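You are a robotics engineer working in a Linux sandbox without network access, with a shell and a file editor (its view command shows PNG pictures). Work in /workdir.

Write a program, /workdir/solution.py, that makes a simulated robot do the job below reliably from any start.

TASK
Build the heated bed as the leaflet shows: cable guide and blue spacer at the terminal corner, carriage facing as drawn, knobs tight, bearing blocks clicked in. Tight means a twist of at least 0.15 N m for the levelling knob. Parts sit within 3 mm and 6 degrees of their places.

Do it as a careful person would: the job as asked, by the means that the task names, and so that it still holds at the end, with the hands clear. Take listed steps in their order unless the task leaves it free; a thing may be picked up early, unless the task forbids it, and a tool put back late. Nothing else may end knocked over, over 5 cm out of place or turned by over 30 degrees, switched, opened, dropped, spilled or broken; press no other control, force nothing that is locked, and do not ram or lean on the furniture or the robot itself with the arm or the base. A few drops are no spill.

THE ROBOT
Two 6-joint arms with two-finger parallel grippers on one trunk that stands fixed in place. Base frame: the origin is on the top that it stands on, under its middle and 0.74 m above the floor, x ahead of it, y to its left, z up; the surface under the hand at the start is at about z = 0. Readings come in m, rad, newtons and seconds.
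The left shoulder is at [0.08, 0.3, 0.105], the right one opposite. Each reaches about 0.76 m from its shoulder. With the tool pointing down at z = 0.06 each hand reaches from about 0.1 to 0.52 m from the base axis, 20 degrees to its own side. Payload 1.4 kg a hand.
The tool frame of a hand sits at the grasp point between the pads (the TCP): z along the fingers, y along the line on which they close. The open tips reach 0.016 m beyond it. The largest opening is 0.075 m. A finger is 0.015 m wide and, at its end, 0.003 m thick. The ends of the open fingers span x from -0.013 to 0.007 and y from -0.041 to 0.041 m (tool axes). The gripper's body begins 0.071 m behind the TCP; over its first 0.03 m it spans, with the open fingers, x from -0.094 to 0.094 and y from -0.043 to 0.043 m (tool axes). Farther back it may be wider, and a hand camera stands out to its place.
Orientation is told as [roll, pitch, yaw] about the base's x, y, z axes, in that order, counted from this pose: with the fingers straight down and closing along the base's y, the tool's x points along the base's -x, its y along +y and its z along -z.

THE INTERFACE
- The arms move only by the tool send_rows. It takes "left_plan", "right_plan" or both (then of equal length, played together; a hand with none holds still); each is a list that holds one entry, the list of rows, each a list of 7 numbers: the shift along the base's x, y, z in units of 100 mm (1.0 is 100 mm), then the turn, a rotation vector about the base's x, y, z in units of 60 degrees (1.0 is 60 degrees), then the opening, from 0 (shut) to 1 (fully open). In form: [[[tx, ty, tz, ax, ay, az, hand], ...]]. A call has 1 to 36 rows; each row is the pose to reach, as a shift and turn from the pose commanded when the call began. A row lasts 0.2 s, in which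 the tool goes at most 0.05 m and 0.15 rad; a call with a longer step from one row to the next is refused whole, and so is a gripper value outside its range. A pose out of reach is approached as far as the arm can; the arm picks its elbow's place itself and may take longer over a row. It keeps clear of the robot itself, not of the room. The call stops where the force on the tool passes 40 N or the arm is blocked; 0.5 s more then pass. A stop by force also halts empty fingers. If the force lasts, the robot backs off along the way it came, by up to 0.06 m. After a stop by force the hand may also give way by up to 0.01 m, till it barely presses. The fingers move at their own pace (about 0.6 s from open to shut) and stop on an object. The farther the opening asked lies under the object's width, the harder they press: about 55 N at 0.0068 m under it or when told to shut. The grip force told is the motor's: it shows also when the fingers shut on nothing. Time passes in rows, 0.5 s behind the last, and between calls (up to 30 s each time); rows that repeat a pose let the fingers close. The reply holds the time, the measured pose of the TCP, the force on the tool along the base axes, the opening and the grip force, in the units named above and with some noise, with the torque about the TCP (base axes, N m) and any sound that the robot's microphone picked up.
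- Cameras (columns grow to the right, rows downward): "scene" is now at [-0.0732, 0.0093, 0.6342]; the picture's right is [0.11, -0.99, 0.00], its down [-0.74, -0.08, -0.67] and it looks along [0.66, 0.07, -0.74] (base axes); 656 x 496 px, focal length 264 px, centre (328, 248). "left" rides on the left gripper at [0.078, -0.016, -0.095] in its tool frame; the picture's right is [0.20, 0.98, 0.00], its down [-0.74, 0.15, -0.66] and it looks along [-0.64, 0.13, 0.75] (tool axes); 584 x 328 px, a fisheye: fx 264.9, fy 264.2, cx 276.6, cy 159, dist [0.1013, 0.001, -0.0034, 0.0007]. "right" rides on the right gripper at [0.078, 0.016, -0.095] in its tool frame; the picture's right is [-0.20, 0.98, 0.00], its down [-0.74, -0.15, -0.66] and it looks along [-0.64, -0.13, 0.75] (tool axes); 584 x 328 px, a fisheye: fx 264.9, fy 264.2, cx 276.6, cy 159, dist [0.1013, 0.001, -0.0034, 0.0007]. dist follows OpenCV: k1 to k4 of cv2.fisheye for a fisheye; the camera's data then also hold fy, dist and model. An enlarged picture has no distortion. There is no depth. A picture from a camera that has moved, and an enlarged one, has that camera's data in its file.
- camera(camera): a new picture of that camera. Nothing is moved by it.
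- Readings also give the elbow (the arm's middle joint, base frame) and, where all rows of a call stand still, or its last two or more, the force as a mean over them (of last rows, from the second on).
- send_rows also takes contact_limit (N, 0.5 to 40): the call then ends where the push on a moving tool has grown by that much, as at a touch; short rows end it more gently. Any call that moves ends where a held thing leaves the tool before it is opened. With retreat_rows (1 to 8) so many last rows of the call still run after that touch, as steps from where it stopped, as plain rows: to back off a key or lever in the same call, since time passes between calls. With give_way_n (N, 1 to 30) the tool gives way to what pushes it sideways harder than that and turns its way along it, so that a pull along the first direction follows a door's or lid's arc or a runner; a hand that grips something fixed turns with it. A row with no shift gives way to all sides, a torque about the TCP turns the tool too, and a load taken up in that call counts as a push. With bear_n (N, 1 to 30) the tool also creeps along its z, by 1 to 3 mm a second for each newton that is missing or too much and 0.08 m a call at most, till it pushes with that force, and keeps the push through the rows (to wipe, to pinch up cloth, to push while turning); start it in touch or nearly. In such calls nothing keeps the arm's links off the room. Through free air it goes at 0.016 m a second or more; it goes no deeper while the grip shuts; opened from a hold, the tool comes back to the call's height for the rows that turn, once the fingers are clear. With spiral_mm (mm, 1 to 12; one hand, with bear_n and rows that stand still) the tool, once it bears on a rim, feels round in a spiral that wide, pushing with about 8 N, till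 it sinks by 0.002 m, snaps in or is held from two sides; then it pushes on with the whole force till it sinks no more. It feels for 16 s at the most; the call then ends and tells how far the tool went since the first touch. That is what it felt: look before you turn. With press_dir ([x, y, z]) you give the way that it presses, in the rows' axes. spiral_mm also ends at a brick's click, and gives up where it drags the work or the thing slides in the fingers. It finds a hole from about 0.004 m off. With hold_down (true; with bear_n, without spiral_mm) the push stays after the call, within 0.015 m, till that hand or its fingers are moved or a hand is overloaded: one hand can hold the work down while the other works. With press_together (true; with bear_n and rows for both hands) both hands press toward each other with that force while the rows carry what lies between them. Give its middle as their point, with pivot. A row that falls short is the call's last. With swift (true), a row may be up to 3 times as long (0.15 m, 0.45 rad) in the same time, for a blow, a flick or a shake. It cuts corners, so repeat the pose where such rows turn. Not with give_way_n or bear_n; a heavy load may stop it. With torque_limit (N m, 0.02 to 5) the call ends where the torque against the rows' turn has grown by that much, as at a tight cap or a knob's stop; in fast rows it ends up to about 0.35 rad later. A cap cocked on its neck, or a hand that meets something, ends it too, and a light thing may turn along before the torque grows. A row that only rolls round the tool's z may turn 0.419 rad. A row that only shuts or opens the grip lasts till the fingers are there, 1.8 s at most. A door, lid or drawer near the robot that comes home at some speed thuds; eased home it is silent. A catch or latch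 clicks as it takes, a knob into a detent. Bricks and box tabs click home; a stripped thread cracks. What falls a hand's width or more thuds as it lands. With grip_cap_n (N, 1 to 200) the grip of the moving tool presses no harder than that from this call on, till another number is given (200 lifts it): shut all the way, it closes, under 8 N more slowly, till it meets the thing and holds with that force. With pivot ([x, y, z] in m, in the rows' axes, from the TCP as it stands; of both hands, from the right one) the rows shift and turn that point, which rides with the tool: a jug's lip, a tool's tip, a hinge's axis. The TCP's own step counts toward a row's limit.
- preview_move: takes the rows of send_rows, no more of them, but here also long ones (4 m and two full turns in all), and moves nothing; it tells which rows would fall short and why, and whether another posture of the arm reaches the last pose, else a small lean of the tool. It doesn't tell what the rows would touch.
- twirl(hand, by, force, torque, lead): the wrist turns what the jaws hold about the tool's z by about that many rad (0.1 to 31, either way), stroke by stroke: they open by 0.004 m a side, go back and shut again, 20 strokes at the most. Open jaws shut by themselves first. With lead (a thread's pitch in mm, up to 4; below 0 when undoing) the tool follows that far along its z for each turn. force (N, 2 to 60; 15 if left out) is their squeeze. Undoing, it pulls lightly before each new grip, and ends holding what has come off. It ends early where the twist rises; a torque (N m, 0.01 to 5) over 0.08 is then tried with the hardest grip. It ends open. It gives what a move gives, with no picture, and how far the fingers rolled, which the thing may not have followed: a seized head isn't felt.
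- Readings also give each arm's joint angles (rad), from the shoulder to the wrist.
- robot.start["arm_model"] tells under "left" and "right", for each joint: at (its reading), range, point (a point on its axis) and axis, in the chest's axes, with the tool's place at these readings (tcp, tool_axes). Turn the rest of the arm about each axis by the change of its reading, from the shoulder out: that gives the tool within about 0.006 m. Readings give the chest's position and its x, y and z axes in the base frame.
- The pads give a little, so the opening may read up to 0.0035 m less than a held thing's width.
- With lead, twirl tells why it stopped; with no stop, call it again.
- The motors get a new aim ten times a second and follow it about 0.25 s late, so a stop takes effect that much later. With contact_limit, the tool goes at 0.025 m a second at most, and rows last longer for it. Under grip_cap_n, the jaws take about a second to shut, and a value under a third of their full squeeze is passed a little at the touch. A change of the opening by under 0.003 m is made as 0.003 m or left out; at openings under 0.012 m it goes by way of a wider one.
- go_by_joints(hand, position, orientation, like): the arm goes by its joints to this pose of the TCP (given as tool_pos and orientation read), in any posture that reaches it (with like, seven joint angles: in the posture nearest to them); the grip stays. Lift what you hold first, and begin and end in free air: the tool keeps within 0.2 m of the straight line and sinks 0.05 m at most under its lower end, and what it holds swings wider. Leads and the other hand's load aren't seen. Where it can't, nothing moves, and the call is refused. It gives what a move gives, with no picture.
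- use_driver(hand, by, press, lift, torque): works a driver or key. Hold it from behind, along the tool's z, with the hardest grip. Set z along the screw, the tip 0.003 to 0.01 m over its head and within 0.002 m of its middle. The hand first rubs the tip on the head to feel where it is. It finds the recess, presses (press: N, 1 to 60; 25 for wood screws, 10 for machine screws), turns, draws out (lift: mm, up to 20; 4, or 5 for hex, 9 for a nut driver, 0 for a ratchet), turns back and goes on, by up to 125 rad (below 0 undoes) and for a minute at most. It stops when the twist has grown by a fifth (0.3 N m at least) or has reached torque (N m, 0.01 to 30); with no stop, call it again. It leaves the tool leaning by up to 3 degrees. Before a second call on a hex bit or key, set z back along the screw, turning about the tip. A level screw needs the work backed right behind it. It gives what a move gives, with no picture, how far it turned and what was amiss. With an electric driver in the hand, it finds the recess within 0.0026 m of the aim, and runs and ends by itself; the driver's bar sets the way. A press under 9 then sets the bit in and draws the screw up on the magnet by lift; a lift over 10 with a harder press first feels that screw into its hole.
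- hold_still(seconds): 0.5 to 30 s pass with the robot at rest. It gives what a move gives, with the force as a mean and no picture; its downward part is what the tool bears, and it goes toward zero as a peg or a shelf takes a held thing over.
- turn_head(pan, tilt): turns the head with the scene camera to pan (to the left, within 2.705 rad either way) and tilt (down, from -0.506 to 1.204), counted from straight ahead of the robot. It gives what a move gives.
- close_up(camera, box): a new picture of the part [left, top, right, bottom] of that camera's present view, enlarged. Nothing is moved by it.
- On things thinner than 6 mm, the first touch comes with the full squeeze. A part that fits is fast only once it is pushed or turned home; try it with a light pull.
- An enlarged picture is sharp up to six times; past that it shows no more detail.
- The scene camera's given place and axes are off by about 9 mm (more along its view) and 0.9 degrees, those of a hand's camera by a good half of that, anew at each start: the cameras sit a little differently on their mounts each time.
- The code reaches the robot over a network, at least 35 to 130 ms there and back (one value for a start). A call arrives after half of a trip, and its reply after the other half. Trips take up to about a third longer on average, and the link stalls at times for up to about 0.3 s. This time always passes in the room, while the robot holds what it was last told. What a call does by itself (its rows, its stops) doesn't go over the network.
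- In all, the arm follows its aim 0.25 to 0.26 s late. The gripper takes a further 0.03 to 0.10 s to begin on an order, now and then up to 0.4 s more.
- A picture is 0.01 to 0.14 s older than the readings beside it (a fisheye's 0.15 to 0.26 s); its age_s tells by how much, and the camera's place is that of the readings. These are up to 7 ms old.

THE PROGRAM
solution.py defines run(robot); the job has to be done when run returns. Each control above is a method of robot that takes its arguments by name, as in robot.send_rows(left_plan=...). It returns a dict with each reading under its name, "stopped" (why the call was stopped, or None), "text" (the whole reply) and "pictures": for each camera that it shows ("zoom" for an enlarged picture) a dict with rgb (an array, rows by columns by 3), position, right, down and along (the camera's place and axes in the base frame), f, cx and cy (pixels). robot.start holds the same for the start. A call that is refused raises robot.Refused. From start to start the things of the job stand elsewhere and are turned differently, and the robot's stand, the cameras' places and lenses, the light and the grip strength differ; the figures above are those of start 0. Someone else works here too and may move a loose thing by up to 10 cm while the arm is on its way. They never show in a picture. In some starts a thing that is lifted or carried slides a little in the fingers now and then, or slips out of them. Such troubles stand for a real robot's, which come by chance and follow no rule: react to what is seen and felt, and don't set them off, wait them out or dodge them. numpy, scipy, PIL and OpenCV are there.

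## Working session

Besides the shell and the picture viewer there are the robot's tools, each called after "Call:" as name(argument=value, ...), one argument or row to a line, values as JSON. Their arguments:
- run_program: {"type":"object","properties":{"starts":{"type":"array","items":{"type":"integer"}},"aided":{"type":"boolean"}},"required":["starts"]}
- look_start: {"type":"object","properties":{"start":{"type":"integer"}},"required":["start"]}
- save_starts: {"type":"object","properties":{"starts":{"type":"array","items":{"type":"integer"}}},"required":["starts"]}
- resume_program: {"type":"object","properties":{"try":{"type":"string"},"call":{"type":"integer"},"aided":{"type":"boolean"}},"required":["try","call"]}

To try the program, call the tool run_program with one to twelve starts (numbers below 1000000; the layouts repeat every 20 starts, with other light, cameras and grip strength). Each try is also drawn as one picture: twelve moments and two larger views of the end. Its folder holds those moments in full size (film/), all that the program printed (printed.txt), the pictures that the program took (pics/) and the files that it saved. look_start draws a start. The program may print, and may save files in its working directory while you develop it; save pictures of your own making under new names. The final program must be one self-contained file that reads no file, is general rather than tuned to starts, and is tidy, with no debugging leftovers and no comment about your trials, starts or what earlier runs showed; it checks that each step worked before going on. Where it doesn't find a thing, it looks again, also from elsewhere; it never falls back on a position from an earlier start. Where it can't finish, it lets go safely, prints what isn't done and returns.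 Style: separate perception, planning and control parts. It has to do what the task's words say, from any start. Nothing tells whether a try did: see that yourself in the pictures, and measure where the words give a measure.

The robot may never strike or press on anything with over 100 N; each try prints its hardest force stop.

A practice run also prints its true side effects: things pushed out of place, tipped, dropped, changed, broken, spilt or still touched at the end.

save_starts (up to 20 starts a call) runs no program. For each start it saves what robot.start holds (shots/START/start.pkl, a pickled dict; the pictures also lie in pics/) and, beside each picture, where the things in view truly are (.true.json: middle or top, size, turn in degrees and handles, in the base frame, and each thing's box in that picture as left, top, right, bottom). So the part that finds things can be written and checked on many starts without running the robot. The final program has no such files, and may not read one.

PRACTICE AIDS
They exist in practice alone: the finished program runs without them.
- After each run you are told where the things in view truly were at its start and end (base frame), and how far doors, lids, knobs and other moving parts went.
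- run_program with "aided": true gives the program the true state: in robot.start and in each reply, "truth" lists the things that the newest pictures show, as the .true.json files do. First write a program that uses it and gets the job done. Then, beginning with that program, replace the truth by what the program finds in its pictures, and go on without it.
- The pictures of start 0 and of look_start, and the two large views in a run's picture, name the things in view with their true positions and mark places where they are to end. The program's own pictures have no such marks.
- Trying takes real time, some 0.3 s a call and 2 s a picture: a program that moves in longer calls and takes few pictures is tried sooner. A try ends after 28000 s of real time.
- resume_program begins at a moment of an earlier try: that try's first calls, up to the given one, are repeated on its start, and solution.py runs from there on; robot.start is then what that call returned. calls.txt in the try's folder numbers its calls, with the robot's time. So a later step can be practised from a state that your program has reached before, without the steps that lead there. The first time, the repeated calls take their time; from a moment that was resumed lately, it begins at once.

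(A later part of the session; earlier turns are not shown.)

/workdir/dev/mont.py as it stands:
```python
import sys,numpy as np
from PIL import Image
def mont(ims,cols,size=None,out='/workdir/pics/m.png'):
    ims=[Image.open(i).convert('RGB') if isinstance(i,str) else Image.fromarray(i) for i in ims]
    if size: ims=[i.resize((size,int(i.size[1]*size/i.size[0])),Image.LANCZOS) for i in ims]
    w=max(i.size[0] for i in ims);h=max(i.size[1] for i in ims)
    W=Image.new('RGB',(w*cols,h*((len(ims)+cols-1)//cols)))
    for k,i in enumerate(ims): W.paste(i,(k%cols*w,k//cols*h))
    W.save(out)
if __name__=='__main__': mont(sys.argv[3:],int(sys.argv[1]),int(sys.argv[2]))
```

```bash
cd /workdir && python3 dev/mont.py 3 500 runs/056_start201/d421* runs/056_start210/d$(grep -B3 "seat bearing block 1 .* 0.63" runs/056_start210/log.txt | grep -o "'d[0-9]*'" | tail -1 | tr -d "'d")* runs/056_start201/d420*; awk '/d421/{f=1} f{print; n++} n>32{exit}' runs/056_start201/log.txt | cut -c1-150 | grep -v "^   \." | tail -22
```

```text
  fit bearing block ['d430'] [338.1 -266.9 0.0 | 120.0 0.0] -> [338.4 -264.4 -2.2 | 91.1 0.2] 0.62 174 [0.08 0.05 0.14]
  fit bearing block ['d431'] [338.1 -266.9 0.0 | 150.0 0.0] -> [340.2 -259.1 -10.3 | 148.3 0.1] 0.14 42 [0.09 0.16 0.22]
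  fit bearing block ['d432'] [338.1 -266.9 0.0 | 180.0 0.0] -> [343.4 -274.4 -1.4 | -179.0 0.0] 0.18 56 [0.21 0.82 0.76]
  fit bearing block ['d433'] [338.1 -266.9 0.0 | -150.0 0.0] -> [338.9 -263.6 -2.4 | -154.8 0.2] 0.18 55 [0.1  0.14 0.23]
  fit bearing block ['d434'] [338.1 -266.9 0.0 | -120.0 0.0] -> [338.4 -264.4 -2.3 | -88.9 0.1] 0.62 174 [0.08 0.05 0.14]
  fit bearing block ['d435'] [338.4 -264.4 -2.3 | 91.1 0.2] -> [338.4 -263.9 -3.5 | 91.1 2.4] 0.64 177 [0.07 0.05 0.15]
  fit bearing block ['d436'] [338.1 -266.9 0.0 | 90.0 0.0] -> [338.4 -263.9 -3.4 | 91.1 2.2] 0.64 178 [0.08 0.05 0.17]
  fit t5 bearing block ['d437'] [338.3 -264.5 0.0 | 90.0 0.0] -> [338.4 -264.0 -0.3 | 91.1 0.4] 0.85 194 [0.11 0.04 0.09]
  fit t5 bearing block ['d438'] [338.3 -264.5 0.0 | -90.0 0.0] -> [338.4 -264.3 -3.4 | -88.8 1.0] 1.00 225 [0.09 0.04 0.07]
  fit t6 bearing block ['d439'] [337.4 -271.8 0.0 | -150.0 0.0] -> [337.4 -277.8 5.2 | -146.0 0.0] 0.30 75 [0.07 0.08 0.14]
  fit t6 bearing block ['d440'] [337.4 -271.8 0.0 | 30.0 0.0] -> [335.9 -289.8 11.6 | 1.3 0.1] 0.45 120 [0.06 0.14 0.08]
  fit t6 bearing block ['d441'] [335.9 -289.8 11.6 | 1.3 0.1] -> [335.9 -287.7 9.6 | 1.3 0.1] 0.49 127 [0.07 0.27 0.07]
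  fit t6 bearing block ['d442'] [337.4 -271.8 0.0 | -150.0 0.0] -> [337.4 -278.2 5.4 | -144.7 1.0] 0.32 78 [0.09 0.11 0.14]
  fit t7 bearing block ['d443'] [337.8 -270.0 0.0 | 90.0 0.0] -> [338.1 -267.3 -2.7 | 91.5 0.5] 0.83 189 [0.08 0.06 0.07]
  fit t7 bearing block ['d444'] [337.8 -270.0 0.0 | -90.0 0.0] -> [338.1 -267.3 -2.7 | -88.5 0.6] 0.82 188 [0.08 0.06 0.07]
  fit t7 bearing block ['d445'] [338.1 -267.3 -2.7 | 91.5 0.5] -> [338.1 -267.3 -3.0 | 91.4 1.2] 0.83 190 [0.3  0.07 0.09]
  fit t7 bearing block ['d446'] [337.8 -270.0 0.0 | 90.0 0.0] -> [338.4 -267.1 -3.9 | 91.3 5.0] 0.85 195 [0.07 0.05 0.1 ]
      preview [281.0 -281.6 18.5 | -90.0 145.0] every row is in reach
leg bearing block 2 right 0 -35.00 [338.4 -264.3 0.0 | -88.8 0.0] relay [335.0 -275.0 12.7 | 0.0 80.0] -0.56 -0.19
  parts d447 [('be', '[433.4 -268.3 0.0 | 105.0 0.0]')]
  fit t5 bearing block ['d448'] [338.4 -264.3 0.0 | -88.8 0.0] -> [336.1 -263.5 -2.4 | -88.6 0.0] 0.96 220 [0.09 0.02 0.14]
  fit t5 bearing block ['d449'] [338.4 -264.3 0.0 | 91.2 0.0] -> [336.0 -263.3 -2.4 | 91.4 0.1] 0.92 210 [0.09 0.02 0.13]
```

View /workdir/pics/m.png

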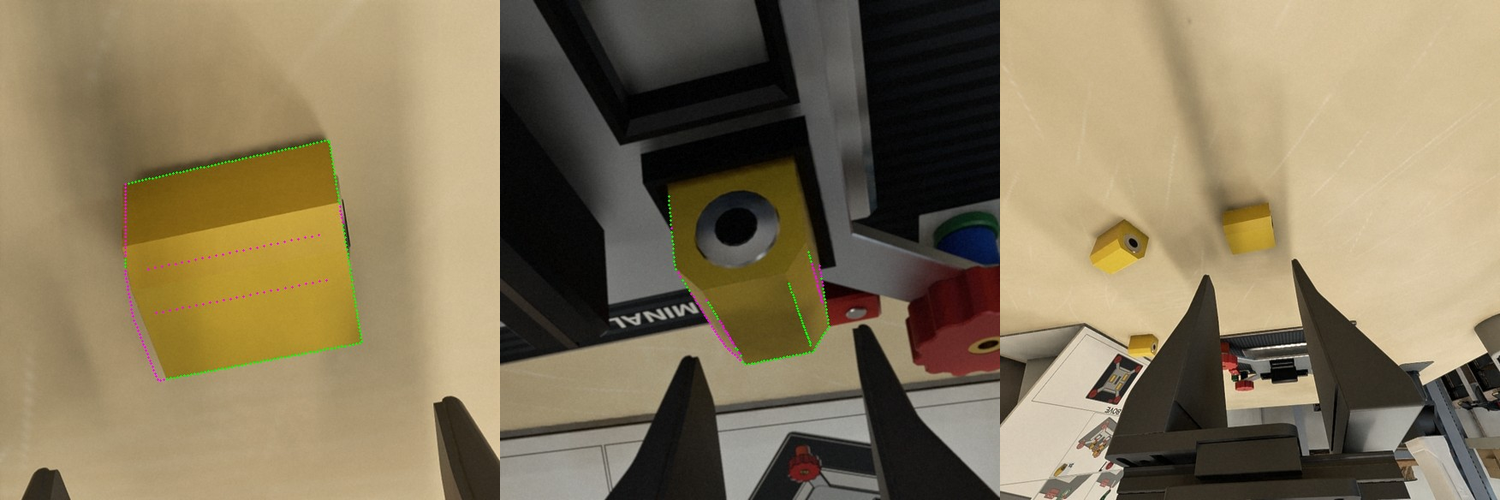

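```bash
cd /workdir && f=runs/056_start201/log.txt; grep -n "^leg bearing\|TROUBLE" $f | cut -c1-150; n=$(grep -n "^leg bearing" $f | head -1 | cut -d: -f1); m=$(grep -n "TROUBLE install the bearing" $f | cut -d: -f1); awk -v m=$m 'NR>=m-62 && NR<=m' $f | cut -c1-150 | grep -v "fit bearing block.* 0\.[0-7][0-9] [0-9]* \[" | head -56
```

```text
209:TROUBLE install the orange spacer is not seen where it was 
1123:leg bearing block 2 right 90 15.00 [502.0 -209.6 -0.0 | 75.0 0.0]  [314.2 86.0 25.0 | -90.9 0.0] 0.77 -0.49
1155:leg bearing block 2 right 180 35.00 [534.8 -206.1 3.3 | 162.5 10.6] relay [335.0 -250.0 8.6 | 90.0 70.0] -0.61 -0.58
1194:leg bearing block 2 right 0 22.00 [527.9 -206.4 -0.0 | 150.0 0.0]  [314.2 86.0 25.0 | 89.1 0.0] 0.48 -0.18
1198:TROUBLE install the bearing block is not seen where it was 
1204:leg bearing block 2 right 0 15.00 [335.2 -274.2 0.0 | -90.0 0.0]  [314.2 86.0 25.0 | 89.1 0.0] 0.56 -0.29
1235:leg bearing block 2 right 0 -35.00 [338.4 -264.3 0.0 | -88.8 0.0] relay [335.0 -275.0 12.7 | 0.0 80.0] -0.56 -0.19
1260:leg bearing block 2 right 0 15.00 [321.4 -274.6 0.0 | -0.1 0.0]  [314.2 86.0 25.0 | 89.1 0.0] 0.86 -0.29
1316:leg bearing block 1 right 90 28.00 [510.6 -93.4 -0.0 | 90.0 0.0]  [363.6 85.7 25.0 | -90.7 0.0] 0.45 -0.66
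1389:leg bearing block 3 right 90 15.00 [428.5 -269.0 -0.0 | 105.0 0.0]  [338.3 16.2 25.0 | -91.0 0.0] 0.80 -0.05
1399:leg bearing block 3 right 90 22.00 [437.0 -269.1 -0.0 | 110.2 0.0]  [338.3 16.2 25.0 | -91.0 0.0] -0.70 -0.23
  fit t5 bearing block ['d399'] [532.5 -206.5 0.0 | 150.0 0.0] -> [532.5 -206.5 0.0 | 150.0 0.0] 0.00 0 [4. 4. 2.]
  fit t5 bearing block ['d400'] [532.5 -206.5 0.0 | -30.0 0.0] -> [532.5 -206.5 0.0 | -30.0 0.0] 0.00 0 [4. 4. 2.]
  fit t5 bearing block ['d401'] [532.5 -206.5 0.0 | 150.0 0.0] -> [532.5 -206.5 0.0 | 150.0 0.0] 0.00 0 [5. 5. 6.]
  fit t5 bearing block ['d402'] [532.5 -206.5 0.0 | 150.0 0.0] -> [532.5 -206.5 0.0 | 150.0 0.0] 0.00 0 [5. 5. 6.]
  fit t6 bearing block ['d403'] [529.1 -204.3 0.0 | 105.0 0.0] -> [529.1 -204.3 0.0 | 105.0 0.0] 0.00 0 [4. 4. 2.]
  fit t6 bearing block ['d404'] [529.1 -204.3 0.0 | -75.0 0.0] -> [529.1 -204.3 0.0 | -75.0 0.0] 0.00 0 [4. 4. 2.]
  fit t6 bearing block ['d405'] [529.1 -204.3 0.0 | 105.0 0.0] -> [532.1 -202.5 11.4 | 118.4 33.8] 0.48 41 [0.07 0.06 0.39]
  fit t6 bearing block ['d406'] [529.1 -204.3 0.0 | 105.0 0.0] -> [532.1 -202.5 11.4 | 118.4 33.8] 0.48 41 [0.07 0.06 0.39]
  fit t7 bearing block ['d407'] [530.0 -205.6 -0.0 | 150.0 0.0] -> [530.0 -205.6 0.0 | 150.0 0.0] 0.00 0 [4. 4. 2.]
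  fit t7 bearing block ['d408'] [530.0 -205.6 -0.0 | -30.0 0.0] -> [530.0 -205.6 0.0 | -30.0 0.0] 0.00 0 [4. 4. 2.]
  fit t7 bearing block ['d409'] [530.0 -205.6 0.0 | 150.0 0.0] -> [534.8 -206.1 3.3 | 162.5 10.6] 0.69 54 [0.46 0.11 0.32]
  fit t7 bearing block ['d410'] [530.0 -205.6 -0.0 | 150.0 0.0] -> [534.8 -206.1 3.3 | 162.5 10.6] 0.69 54 [0.46 0.11 0.32]
leg bearing block 2 right 180 35.00 [534.8 -206.1 3.3 | 162.5 10.6] relay [335.0 -250.0 8.6 | 90.0 70.0] -0.61 -0.58
   .918 t1017.8 r n4 lag[ 0.2 -1.4  1.1 -0.5  0.3  1.2] at[ 524.7 -201.4   82.5] y-17.2 F[6.7 1.2 1. ] w46.4/0 Tz0.05   
   .919 t1018.8 r n2 lag[-0.3  0.5  0.9 -0.2 -0.3  0.7] at[ 523.8 -201.3   67. ] y-16.8 F[0.2 1.1 2.3] w46.4/0 Tz-0.05   
  parts d411 [('be', '[530.8 -90.1 -0.0 | 120.0 0.0]'), ('be', '[527.9 -206.4 -0.0 | 150.0 0.0]')]
  fit t7 bearing block ['d412'] [534.8 -206.1 3.3 | 162.5 10.6] -> [534.3 -208.0 -2.1 | 154.2 10.4] 0.36 88 [0.12 0.05 0.1 ]
  fit t7 bearing block ['d413'] [534.8 -206.1 3.3 | -17.5 10.6] -> [534.2 -208.0 -2.1 | -25.8 10.4] 0.36 87 [0.12 0.05 0.09]
  fit t7 bearing block ['d414'] [534.3 -208.0 -2.1 | 154.2 10.4] -> [531.7 -207.7 -3.0 | 152.5 8.5] 0.86 210 [0.19 0.04 0.05]
  fit t7 bearing block ['d415'] [534.8 -206.1 3.3 | 162.5 10.6] -> [531.6 -207.6 -3.4 | 152.7 3.8] 0.79 190 [0.15 0.04 0.06]
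   .923 t1020.5 r n2 lag[ 0.4  0.3 -0.2  0.5  0.4  1.4] at[ 520.  -203.8   42.3] y-27.6 F[-6.2 -4.5 -1.5] w46.4/0 Tz0.09   
   .924 t1021.2 r n1 lag[ 0.4  0.1  1.1 -1.1  0.3  1.3] at[ 520.7 -202.3   42.3] y-27.6 F[-4.2 -4.   0.4] w46.4/0 Tz0.08   
   .925 t1022.0 r n1 lag[ 0.3  0.4  0.9 -0.8  0.3  1.2] at[ 520.5 -202.    36.4] y-27.6 F[0.5 0.4 2.1] w46.4/0 Tz0.03   
   .926 t1022.7 r n1 lag[-0.2  0.5  0.9 -0.8 -0.4  0.8] at[ 520.8 -201.3   29.9] y-27.3 F[-0.3  0.8  1. ] w46.4/0 Tz-0.03   
   .927 t1023.5 r n1 lag[-0.2  0.3  1.2 -1.3  0.3  1.1] at[ 520.7 -201.6   23. ] y-27.6 F[0.2 0.4 2.8] w46.4/0 Tz0.04   
   .928 t1024.2 r n1 lag[-0.2  0.5  0.9 -1.   0.3  0.6] at[ 520.5 -201.9   21. ] y-27.5 F[-0.3  1.4  2.1] w46.4/0 Tz0.04   
   .929 t1025.0 r n1 lag[-0.2  0.4  0.2 -0.9  0.   0.5] at[ 522.3 -202.1   21.2] y-27.7 F[-4.6 -1.3  0.2] w46.4/0 Tz-0.02   
   .930 t1025.8 r n1 lag[-0.2  0.5  0.6  0.6 -0.4  0.7] at[ 520.7 -201.6   19.6] y-27.4 F[2.  1.5 1.5] w46.4/0 Tz-0.01   
  fit t7 bearing block ['d416'] [531.7 -207.7 -3.0 | 152.5 8.5] -> [532.3 -208.3 -1.5 | 149.7 8.3] 0.96 156 [0.1  0.06 0.03]
   .933 t1027.7 r n1 lag[-0.2  0.3  0.7  0.4 -0.4  0.7] at[ 520.5 -202.3   18.5] y-27.4 F[-1.3  0.7  1.1] w31.6/14 Tz-0.01 {'grip_cap_n': 15}  
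   .934 t1028.5 r n1 lag[-0.1 -1.8 -0.6 -0.1 -0.2  0.7] at[ 515.8 -203.6   29.9] y-27.3 F[-0.5  1.  -3.4] w31.6/14 Tz-0.03   
   .935 t1029.2 r n1 lag[-0.2 -1.4 -0.5 -0.7  0.4  0.7] at[ 521.2 -201.7   38.4] y-27.3 F[-3.4 -1.2 -2.7] w31.6/14 Tz0.06   
CHECKPOINT held bearing block 2 calls 935 time 1029.20 real 1716
   .936 t1033.9 r n18 lag[ 0.  -0.3  1.2 -0.8 -0.7  1.1] at[ 337.3 -268.8   52.9] y-89.6 F[-0.2  1.   2.2] w31.6/14 Tz-0.02   
   .937 t1034.8 r n2 lag[ 0.4 -0.1  1.  -0.8  0.2  1.5] at[ 334.3 -267.6   37.9] y-90.1 F[ 0.  -1.   0.7] w31.6/14 Tz0.01   
  fit t7 bearing block ['d417'] [335.2 -250.7 20.8 | 90.5 70.0] -> [335.1 -251.5 20.3 | 92.9 70.2] 0.94 93 [0.16 0.1  0.07]
  in tool [4.1 -0.1 23.7 | 3.6 144.9] -> [3.5 -1.0 23.6 | 2.6 144.5] [-0.75  0.03  0.56 -0.34 -0.2   0.83]
   .940 t1035.7 r n1 lag[ 0.4  0.1 -0.1  0.2  0.2  1.6] at[ 334.3 -266.9   34.9] y-90.2 F[-4.2  0.7  0.2] w31.6/14 Tz0.04   
   .941 t1036.5 r n1 lag[ 0.4 -0.2  0.9 -0.8  0.2  1.5] at[ 335.6 -266.4   31.8] y-90.2 F[-1.1 -0.4 -0.1] w31.6/14 Tz0.04   
   .942 t1037.2 r n1 lag[ 0.4 -0.3  1.2 -0.9  0.3  1.5] at[ 336.9 -266.8   29.5] y-90.2 F[ 0.3 -0.3  1.1] w31.6/14 Tz0.04   
   .943 t1038.1 r n1 lag[ 0.3 -0.1  1.3 -0.9  0.2  1.4] at[ 336.5 -266.4   27.5] y-90.1 F[-0.1 -1.2  0.5] w31.6/15 Tz0.06   
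   .944 t1038.8 r n1 lag[-0.2 -0.   0.9 -0.6 -0.5  0.8] at[ 335.2 -265.7   24.9] y-90.0 F[ 1.2 -0.8  0.9] w31.6/14 Tz0.04   
   .945 t1039.6 r n1 lag[-0.2  0.1  1.  -1.   0.4  1.3] at[ 335.4 -265.7   24.8] y-90.0 F[-1.3  1.1  1.1] w31.6/14 Tz0.00   
   .946 t1040.3 r n1 lag[-0.2  0.2  1.  -1.   0.6  1.4] at[ 335.  -265.7   24.5] y-90.1 F[-1.9  1.2  2.3] w31.6/14 Tz0.05   
   .947 t1041.1 r n1 lag[-0.2  0.4  1.  -1.1  0.6  1.2] at[ 335.3 -265.8   24.5] y-90.3 F[-1.2  1.6  3.2] w31.6/14 Tz0.03   
   .948 t1041.8 r n1 lag[-0.1  0.5  0.9 -1.2  0.9  0.6] at[ 335. -266.   24.] y-90.3 F[-2.3  2.5  3.7] w31.6/14 Tz-0.01   
   .949 t1042.6 r n1 lag[ 0.3  0.6  1.  -1.4  0.9  0.5] at[ 335.4 -266.1   24.1] y-90.3 F[-1.7 -0.6  3.7] w31.6/14 Tz0.01   
   .950 t1043.3 r n1 lag[ 0.3  0.7  1.  -1.5  1.   0.4] at[ 335.5 -266.    24. ] y-90.3 F[-0.5 -0.1  5. ] w31.6/14 Tz0.05   
   .951 t1044.1 r n1 lag[ 0.2 -0.7  0.6 -0.5 -0.   0.9] at[ 335.8 -265.9   24.7] y-90.3 F[ 0.4 -0.5  0.2] w31.6/14 Tz0.01   
   .952 t1045.0 r n1 lag[ 0.2 -0.7  0.6 -0.5 -0.   0.9] at[ 335.6 -265.8   24.6] y-90.3 F[ 1.  -0.6  0.1] w37.6/0 Tz0.00   
   .953 t1046.0 r n2 lag[ 0.1 -1.  -0.5  0.9  0.   0.8] at[ 335.3 -265.7   54.8] y-90.3 F[ 2.  -1.  -2.1] w37.6/0 Tz-0.05   
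leg bearing block 2 right 0 22.00 [527.9 -206.4 -0.0 | 150.0 0.0]  [314.2 86.0 25.0 | 89.1 0.0] 0.48 -0.18
   .954 t1052.9 r n12 lag[ 0.3  0.5 -0.3  0.1  0.3  0.5] at[ 520.1 -204.7   84.3] y-30.0 F[-8.6 -2.2 -3. ] w45.6/0 Tz-0.02   
   .955 t1053.8 r n2 lag[ 0.3  0.1 -0.  -0.  -0.2  0.8] at[ 522.6 -202.1   63.4] y-29.6 F[-2.7 -0.8  0.1] w45.6/0 Tz-0.05   
  parts d418 [('be', '[526.5 -88.4 -0.0 | 75.0 0.0]'), ('be', '[436.8 -269.4 -0.0 | 105.0 0.0]')]
TROUBLE install the bearing block is not seen where it was 
```

```bash
cd /workdir && f=runs/056_start201/log.txt; awk 'NR>=1123 && NR<=1143' $f | cut -c1-170; python3 dev/mont.py 3 500 runs/056_start201/d382* runs/056_start201/d409* runs/056_start201/d414*; sed -n '/^def find_small_parts/,$p' src/30_find.py; sed -n '/^def likelier/,/^def /p' src/20_fit.py
```

```text
leg bearing block 2 right 90 15.00 [502.0 -209.6 -0.0 | 75.0 0.0]  [314.2 86.0 25.0 | -90.9 0.0] 0.77 -0.49
   .913 t1010.5 r n7 lag[-0.2 -1.3  0.9 -0.8  0.3  1.3] at[ 500.  -210.2   83.7] y-15.0 F[10.   1.8  1.4] w36.0/0 Tz0.02   
   .914 t1011.6 r n2 lag[ 0.3 -1.1  0.4 -0.6 -0.4  1. ] at[ 498.1 -208.8   66.9] y-15.1 F[8.9 1.7 2.1] w36.0/0 Tz0.03   
  parts d382 [('be', '[525.4 -86.3 -0.0 | 90.0 0.0]'), ('be', '[437.2 -269.0 -0.0 | 105.0 0.0]'), ('be', '[532.5 -206.2 -0.0 | 150.0 0.0]')]
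  fit bearing block ['d383'] [502.0 -209.6 -0.0 | 75.0 0.0] -> [502.0 -209.6 0.0 | 75.0 0.0] 0.00 0 [4. 4. 2.]
  fit bearing block ['d384'] [502.0 -209.6 -0.0 | 105.0 0.0] -> [505.7 -203.9 -0.1 | 86.7 0.0] 0.03 10 [0.26 2.26 0.81]
  fit bearing block ['d385'] [502.0 -209.6 -0.0 | 135.0 0.0] -> [502.0 -209.6 0.0 | 135.0 0.0] 0.00 0 [4. 4. 2.]
  fit bearing block ['d386'] [502.0 -209.6 -0.0 | 165.0 0.0] -> [502.0 -209.6 0.0 | 165.0 0.0] 0.00 0 [4. 4. 2.]
  fit bearing block ['d387'] [502.0 -209.6 -0.0 | -165.0 0.0] -> [502.0 -209.6 0.0 | -165.0 0.0] 0.00 0 [4. 4. 2.]
  fit bearing block ['d388'] [502.0 -209.6 -0.0 | -135.0 0.0] -> [502.0 -209.6 0.0 | -135.0 0.0] 0.00 0 [4. 4. 2.]
  fit bearing block ['d389'] [505.7 -203.9 -0.1 | 86.7 0.0] -> [508.5 -201.9 2.3 | 67.2 3.1] 0.11 33 [0.15 3.76 3.93]
  fit bearing block ['d390'] [502.0 -209.6 -0.0 | 75.0 0.0] -> [502.0 -209.6 0.0 | 75.0 0.0] 0.00 0 [5. 5. 6.]
  fit bearing block ['d391'] [532.8 -206.8 -0.0 | 150.0 0.0] -> [532.8 -206.8 0.0 | 150.0 0.0] 0.00 0 [4. 4. 2.]
  fit bearing block ['d392'] [532.8 -206.8 -0.0 | 180.0 0.0] -> [532.8 -206.8 0.0 | 180.0 0.0] 0.00 0 [4. 4. 2.]
  fit bearing block ['d393'] [532.8 -206.8 -0.0 | -150.0 0.0] -> [532.8 -206.8 0.0 | -150.0 0.0] 0.00 0 [4. 4. 2.]
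  fit bearing block ['d394'] [532.8 -206.8 -0.0 | -120.0 0.0] -> [532.8 -206.8 0.0 | -120.0 0.0] 0.00 0 [4. 4. 2.]
  fit bearing block ['d395'] [532.8 -206.8 -0.0 | -90.0 0.0] -> [532.8 -206.8 0.0 | -90.0 0.0] 0.00 0 [4. 4. 2.]
  fit bearing block ['d396'] [532.8 -206.8 -0.0 | -60.0 0.0] -> [532.8 -206.8 0.0 | -60.0 0.0] 0.00 0 [4. 4. 2.]
  fit bearing block ['d397'] [532.8 -206.8 0.0 | 150.0 0.0] -> [532.8 -206.8 0.0 | 150.0 0.0] 0.00 0 [5. 5. 6.]
  fit bearing block ['d398'] [532.8 -206.8 -0.0 | 150.0 0.0] -> [532.8 -206.8 0.0 | 150.0 0.0] 0.00 0 [5. 5. 6.]
  fit t5 bearing block ['d399'] [532.5 -206.5 0.0 | 150.0 0.0] -> [532.5 -206.5 0.0 | 150.0 0.0] 0.00 0 [4. 4. 2.]
def find_small_parts(picture, camera, blockers, floor_under, kinds=SMALL_KINDS):
    """Sightings of small parts; each kind is a list of the shapes in which one may lie, the likeliest first.

    floor_under(shape, eye, sight) gives the height of what a part rests on that
    is seen along a sight line (a function of height), or None where none can be.
    """
    unknown = cv2.dilate(picture.cover(blockers), np.ones((5, 5), np.uint8)) > 0
    sightings = []
    for kind in kinds:
        shape = kind[0].upright
        mask = (coloured(picture, shape) & ~unknown).astype(np.uint8)
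        count, labels, boxes, middles = cv2.connectedComponentsWithStats(mask)
        for label in range(1, count):
            sight = partial(picture.ground_point, camera, middles[label])
            radius = shape.radius * picture.f / np.linalg.norm(sight(shape.centre[2]) - camera[:3, 3])
            if radius < 4 or boxes[label, cv2.CC_STAT_AREA] < 0.3 * radius ** 2:
                continue
            floor = floor_under(shape, camera[:3, 3], sight)
            if floor is None:
                continue
            blob = np.zeros(mask.shape, np.uint8)
            contours = cv2.findContours((labels == label).astype(np.uint8), cv2.RETR_EXTERNAL, cv2.CHAIN_APPROX_SIMPLE)
            blob = cv2.drawContours(blob, contours[0], -1, 1, cv2.FILLED) > 0
            for lying in kind:
                sighting = match_blob(picture, camera, lying, blob, unknown, floor)
                if sighting.overlap > (0.5 if lying is shape else 0.65):
                    sightings.append(sighting)
                    unknown = unknown | blob
                    break
    return sightings
def likelier(plain, odd):
    """Of two fits the plain one, unless the odd one is clearly the better."""
    return odd if odd.support > plain.support + 0.1 else plain


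def fisheye_box(lens, points):
```

View /workdir/pics/m.png

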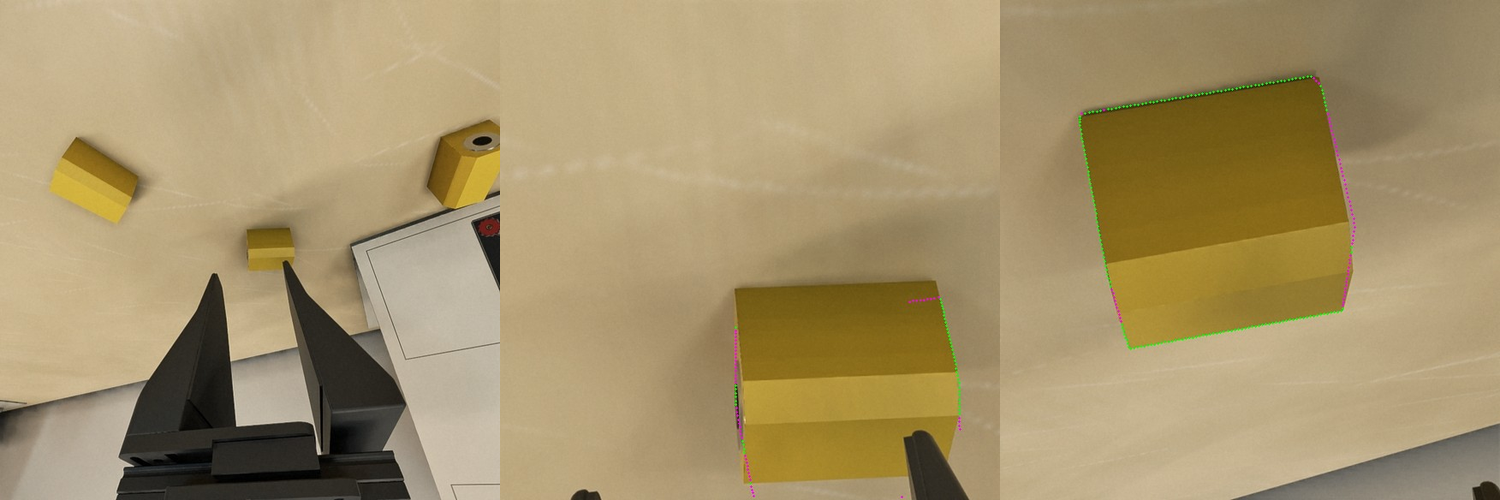

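```bash
cd /workdir; wc -l src/*.py; cat src/35_bench.py
```

```text
   235 src/00_head.py
   251 src/10_models.py
   174 src/20_fit.py
   182 src/30_find.py
   113 src/35_bench.py
   113 src/40_arm.py
   374 src/50_plan.py
   259 src/60_hand.py
   677 src/70_job.py
  2378 total


class Part:
    """A loose part and where it was last seen."""

    def __init__(self, shape, place):
        self.shape, self.pose = shape, place


class Slot:
    """The place of a part.  Its seat is in the bed's frame; entry is the height over it at which the part engages."""

    def __init__(self, name, shape, seat, entry):
        self.name, self.shape, self.seat, self.entry = name, shape, seat, entry
        self.pressed_home = False


def make_slots():
    """The leaflet's steps, each a list of slots that may be filled in any order."""
    def on_stud(name, shape, stud, height):
        return Slot(name, shape, pose(stud + height * UP), STUD_TOP - height)

    deck = BED_TOP + TALL_SPACER.height
    return [[on_stud("cable guide", GUIDE, STUDS[0], BED_TOP)],
            [on_stud("blue spacer", SHORT_SPACER, STUDS[0], deck - SHORT_SPACER.height)],
            [on_stud(f"orange spacer {k}", TALL_SPACER, STUDS[k], BED_TOP) for k in (1, 2, 3)],
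            [on_stud("carriage", CARRIAGE, np.zeros(3), deck)],
            [on_stud(f"knob {k + 1}", KNOB, STUDS[k], deck + 3 * MM) for k in range(4)],
            [Slot(f"bearing block {k + 1}", BLOCK, pose(POCKETS[k] + deck * UP), POCKET_DEPTH) for k in range(3)]]


class Bench:
    """What is known of the things on the table; mounted has the slots that hold, or may hold, their part."""

    def __init__(self):
        self.bed = self.leaflet = None
        self.steps, self.loose, self.mounted = make_slots(), [], set()

    def parts(self, shape):
        return [part for part in self.loose if part.shape.upright is shape]

    def missing(self, shape):
        """How many parts of a shape are neither mounted nor known to lie about."""
        empty = sum(slot.shape is shape and slot not in self.mounted for step in self.steps for slot in step)
        return max(0, empty - len(self.parts(shape)))

    def complete(self):
        return not any(map(self.missing, SMALL_SHAPES + (CARRIAGE,)))

    def mounted_solids(self, bed, *without):
        return [solid for slot in self.mounted if slot not in without
                for solid in placed(slot.shape.rough, bed @ slot.seat)]

    def solids(self, *without):
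        """The rough solids of everything on the table but some loose parts, or the parts in some slots."""
        solids = placed(BED.rough, self.bed) + self.mounted_solids(self.bed, *without)
        if self.leaflet is not None:
            solids.append(LEAFLET.moved(self.leaflet))
        return solids + [solid for part in self.loose if part not in without
                         for solid in placed(part.shape.rough, part.pose)]

    def beside(self, shape, place, without):
        """The solids that may hide a shape at a place: those near by, but for its own and any that run through it."""
        return [solid for solid in self.solids(without) if 0 < solid.distance(apply(place, shape.centre)) < 0.15]

    def in_sight(self, eye, points):
        """Whether the eye sees the bench at these points, and not a drawing on the leaflet."""
        if self.leaflet is None:
            return on_bench(points)
        return on_bench(points) & ~LEAFLET.moved(self.leaflet).hides(eye, points, 6 * MM)

    def floors(self):
        """The slabs on which a dropped part may come to rest, the highest first."""
        slabs = placed(BED.rough[:2], self.bed)
        for place in ([part.pose for part in self.parts(CARRIAGE)]
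                      + [self.bed @ slot.seat for slot in self.mounted if slot.shape is CARRIAGE]):
            slabs += placed(CARRIAGE.rough[:3], place)
        return sorted(slabs, key=lambda slab: -slab.centre[2])

    def floor_under(self, shape, eye, sight):
        """The height on which a part rests that is seen along a sight line, or None if no loose one can be there."""
        for slot in self.mounted:
            aside = np.cross(apply(self.bed @ slot.seat, shape.centre) - eye, unit(sight(0.0) - eye))
            if slot.shape is shape and np.linalg.norm(aside) < shape.radius:
                return None
        for slab in self.floors():
            top = slab.corners[:, 2].max()
            if slab.distance(np.r_[sight(top + shape.centre[2])[:2], slab.centre[2]]) < 0:
                return top
        return 0.0 if self.in_sight(eye, sight(shape.centre[2])[None])[0] else None

    def update(self, picture, camera, blockers):
        """Brings the list of small loose parts up to date with a picture; returns the parts that it shows."""
        to_camera = invert(camera)
        fixed = placed(BED.raised[1:] + self.mounted_solids(np.eye(4)), to_camera @ self.bed)
        blockers = blockers + [solid for solid in fixed if solid.radius < 0.04]
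        hidden = picture.cover(blockers) > 0
        shown = []
        for sighting in find_small_parts(picture, camera, blockers, self.floor_under):
            near = [part for part in self.parts(sighting.shape.upright)
                    if part not in shown and ground_gap(part.pose, sighting.pose) < 0.03]
            if not near:
                near = [Part(sighting.shape, sighting.pose)]
                self.loose += near
            shown.append(min(near, key=lambda part: ground_gap(part.pose, sighting.pose)))
            shown[-1].shape, shown[-1].pose = sighting.shape, sighting.pose
        for part in [part for part in self.loose if part not in shown and part.shape.colour]:
            hull = part.shape.hull.moved(to_camera @ part.pose)
            area = picture.cover([hull]) > 0
            if picture.shows(hull.corners).all() and area.sum() > 80 and hidden[area].mean() < 0.3:
                if part.shape.colour(picture.rgb[area]).mean() < 0.1:
                    self.loose.remove(part)
        return shown
```

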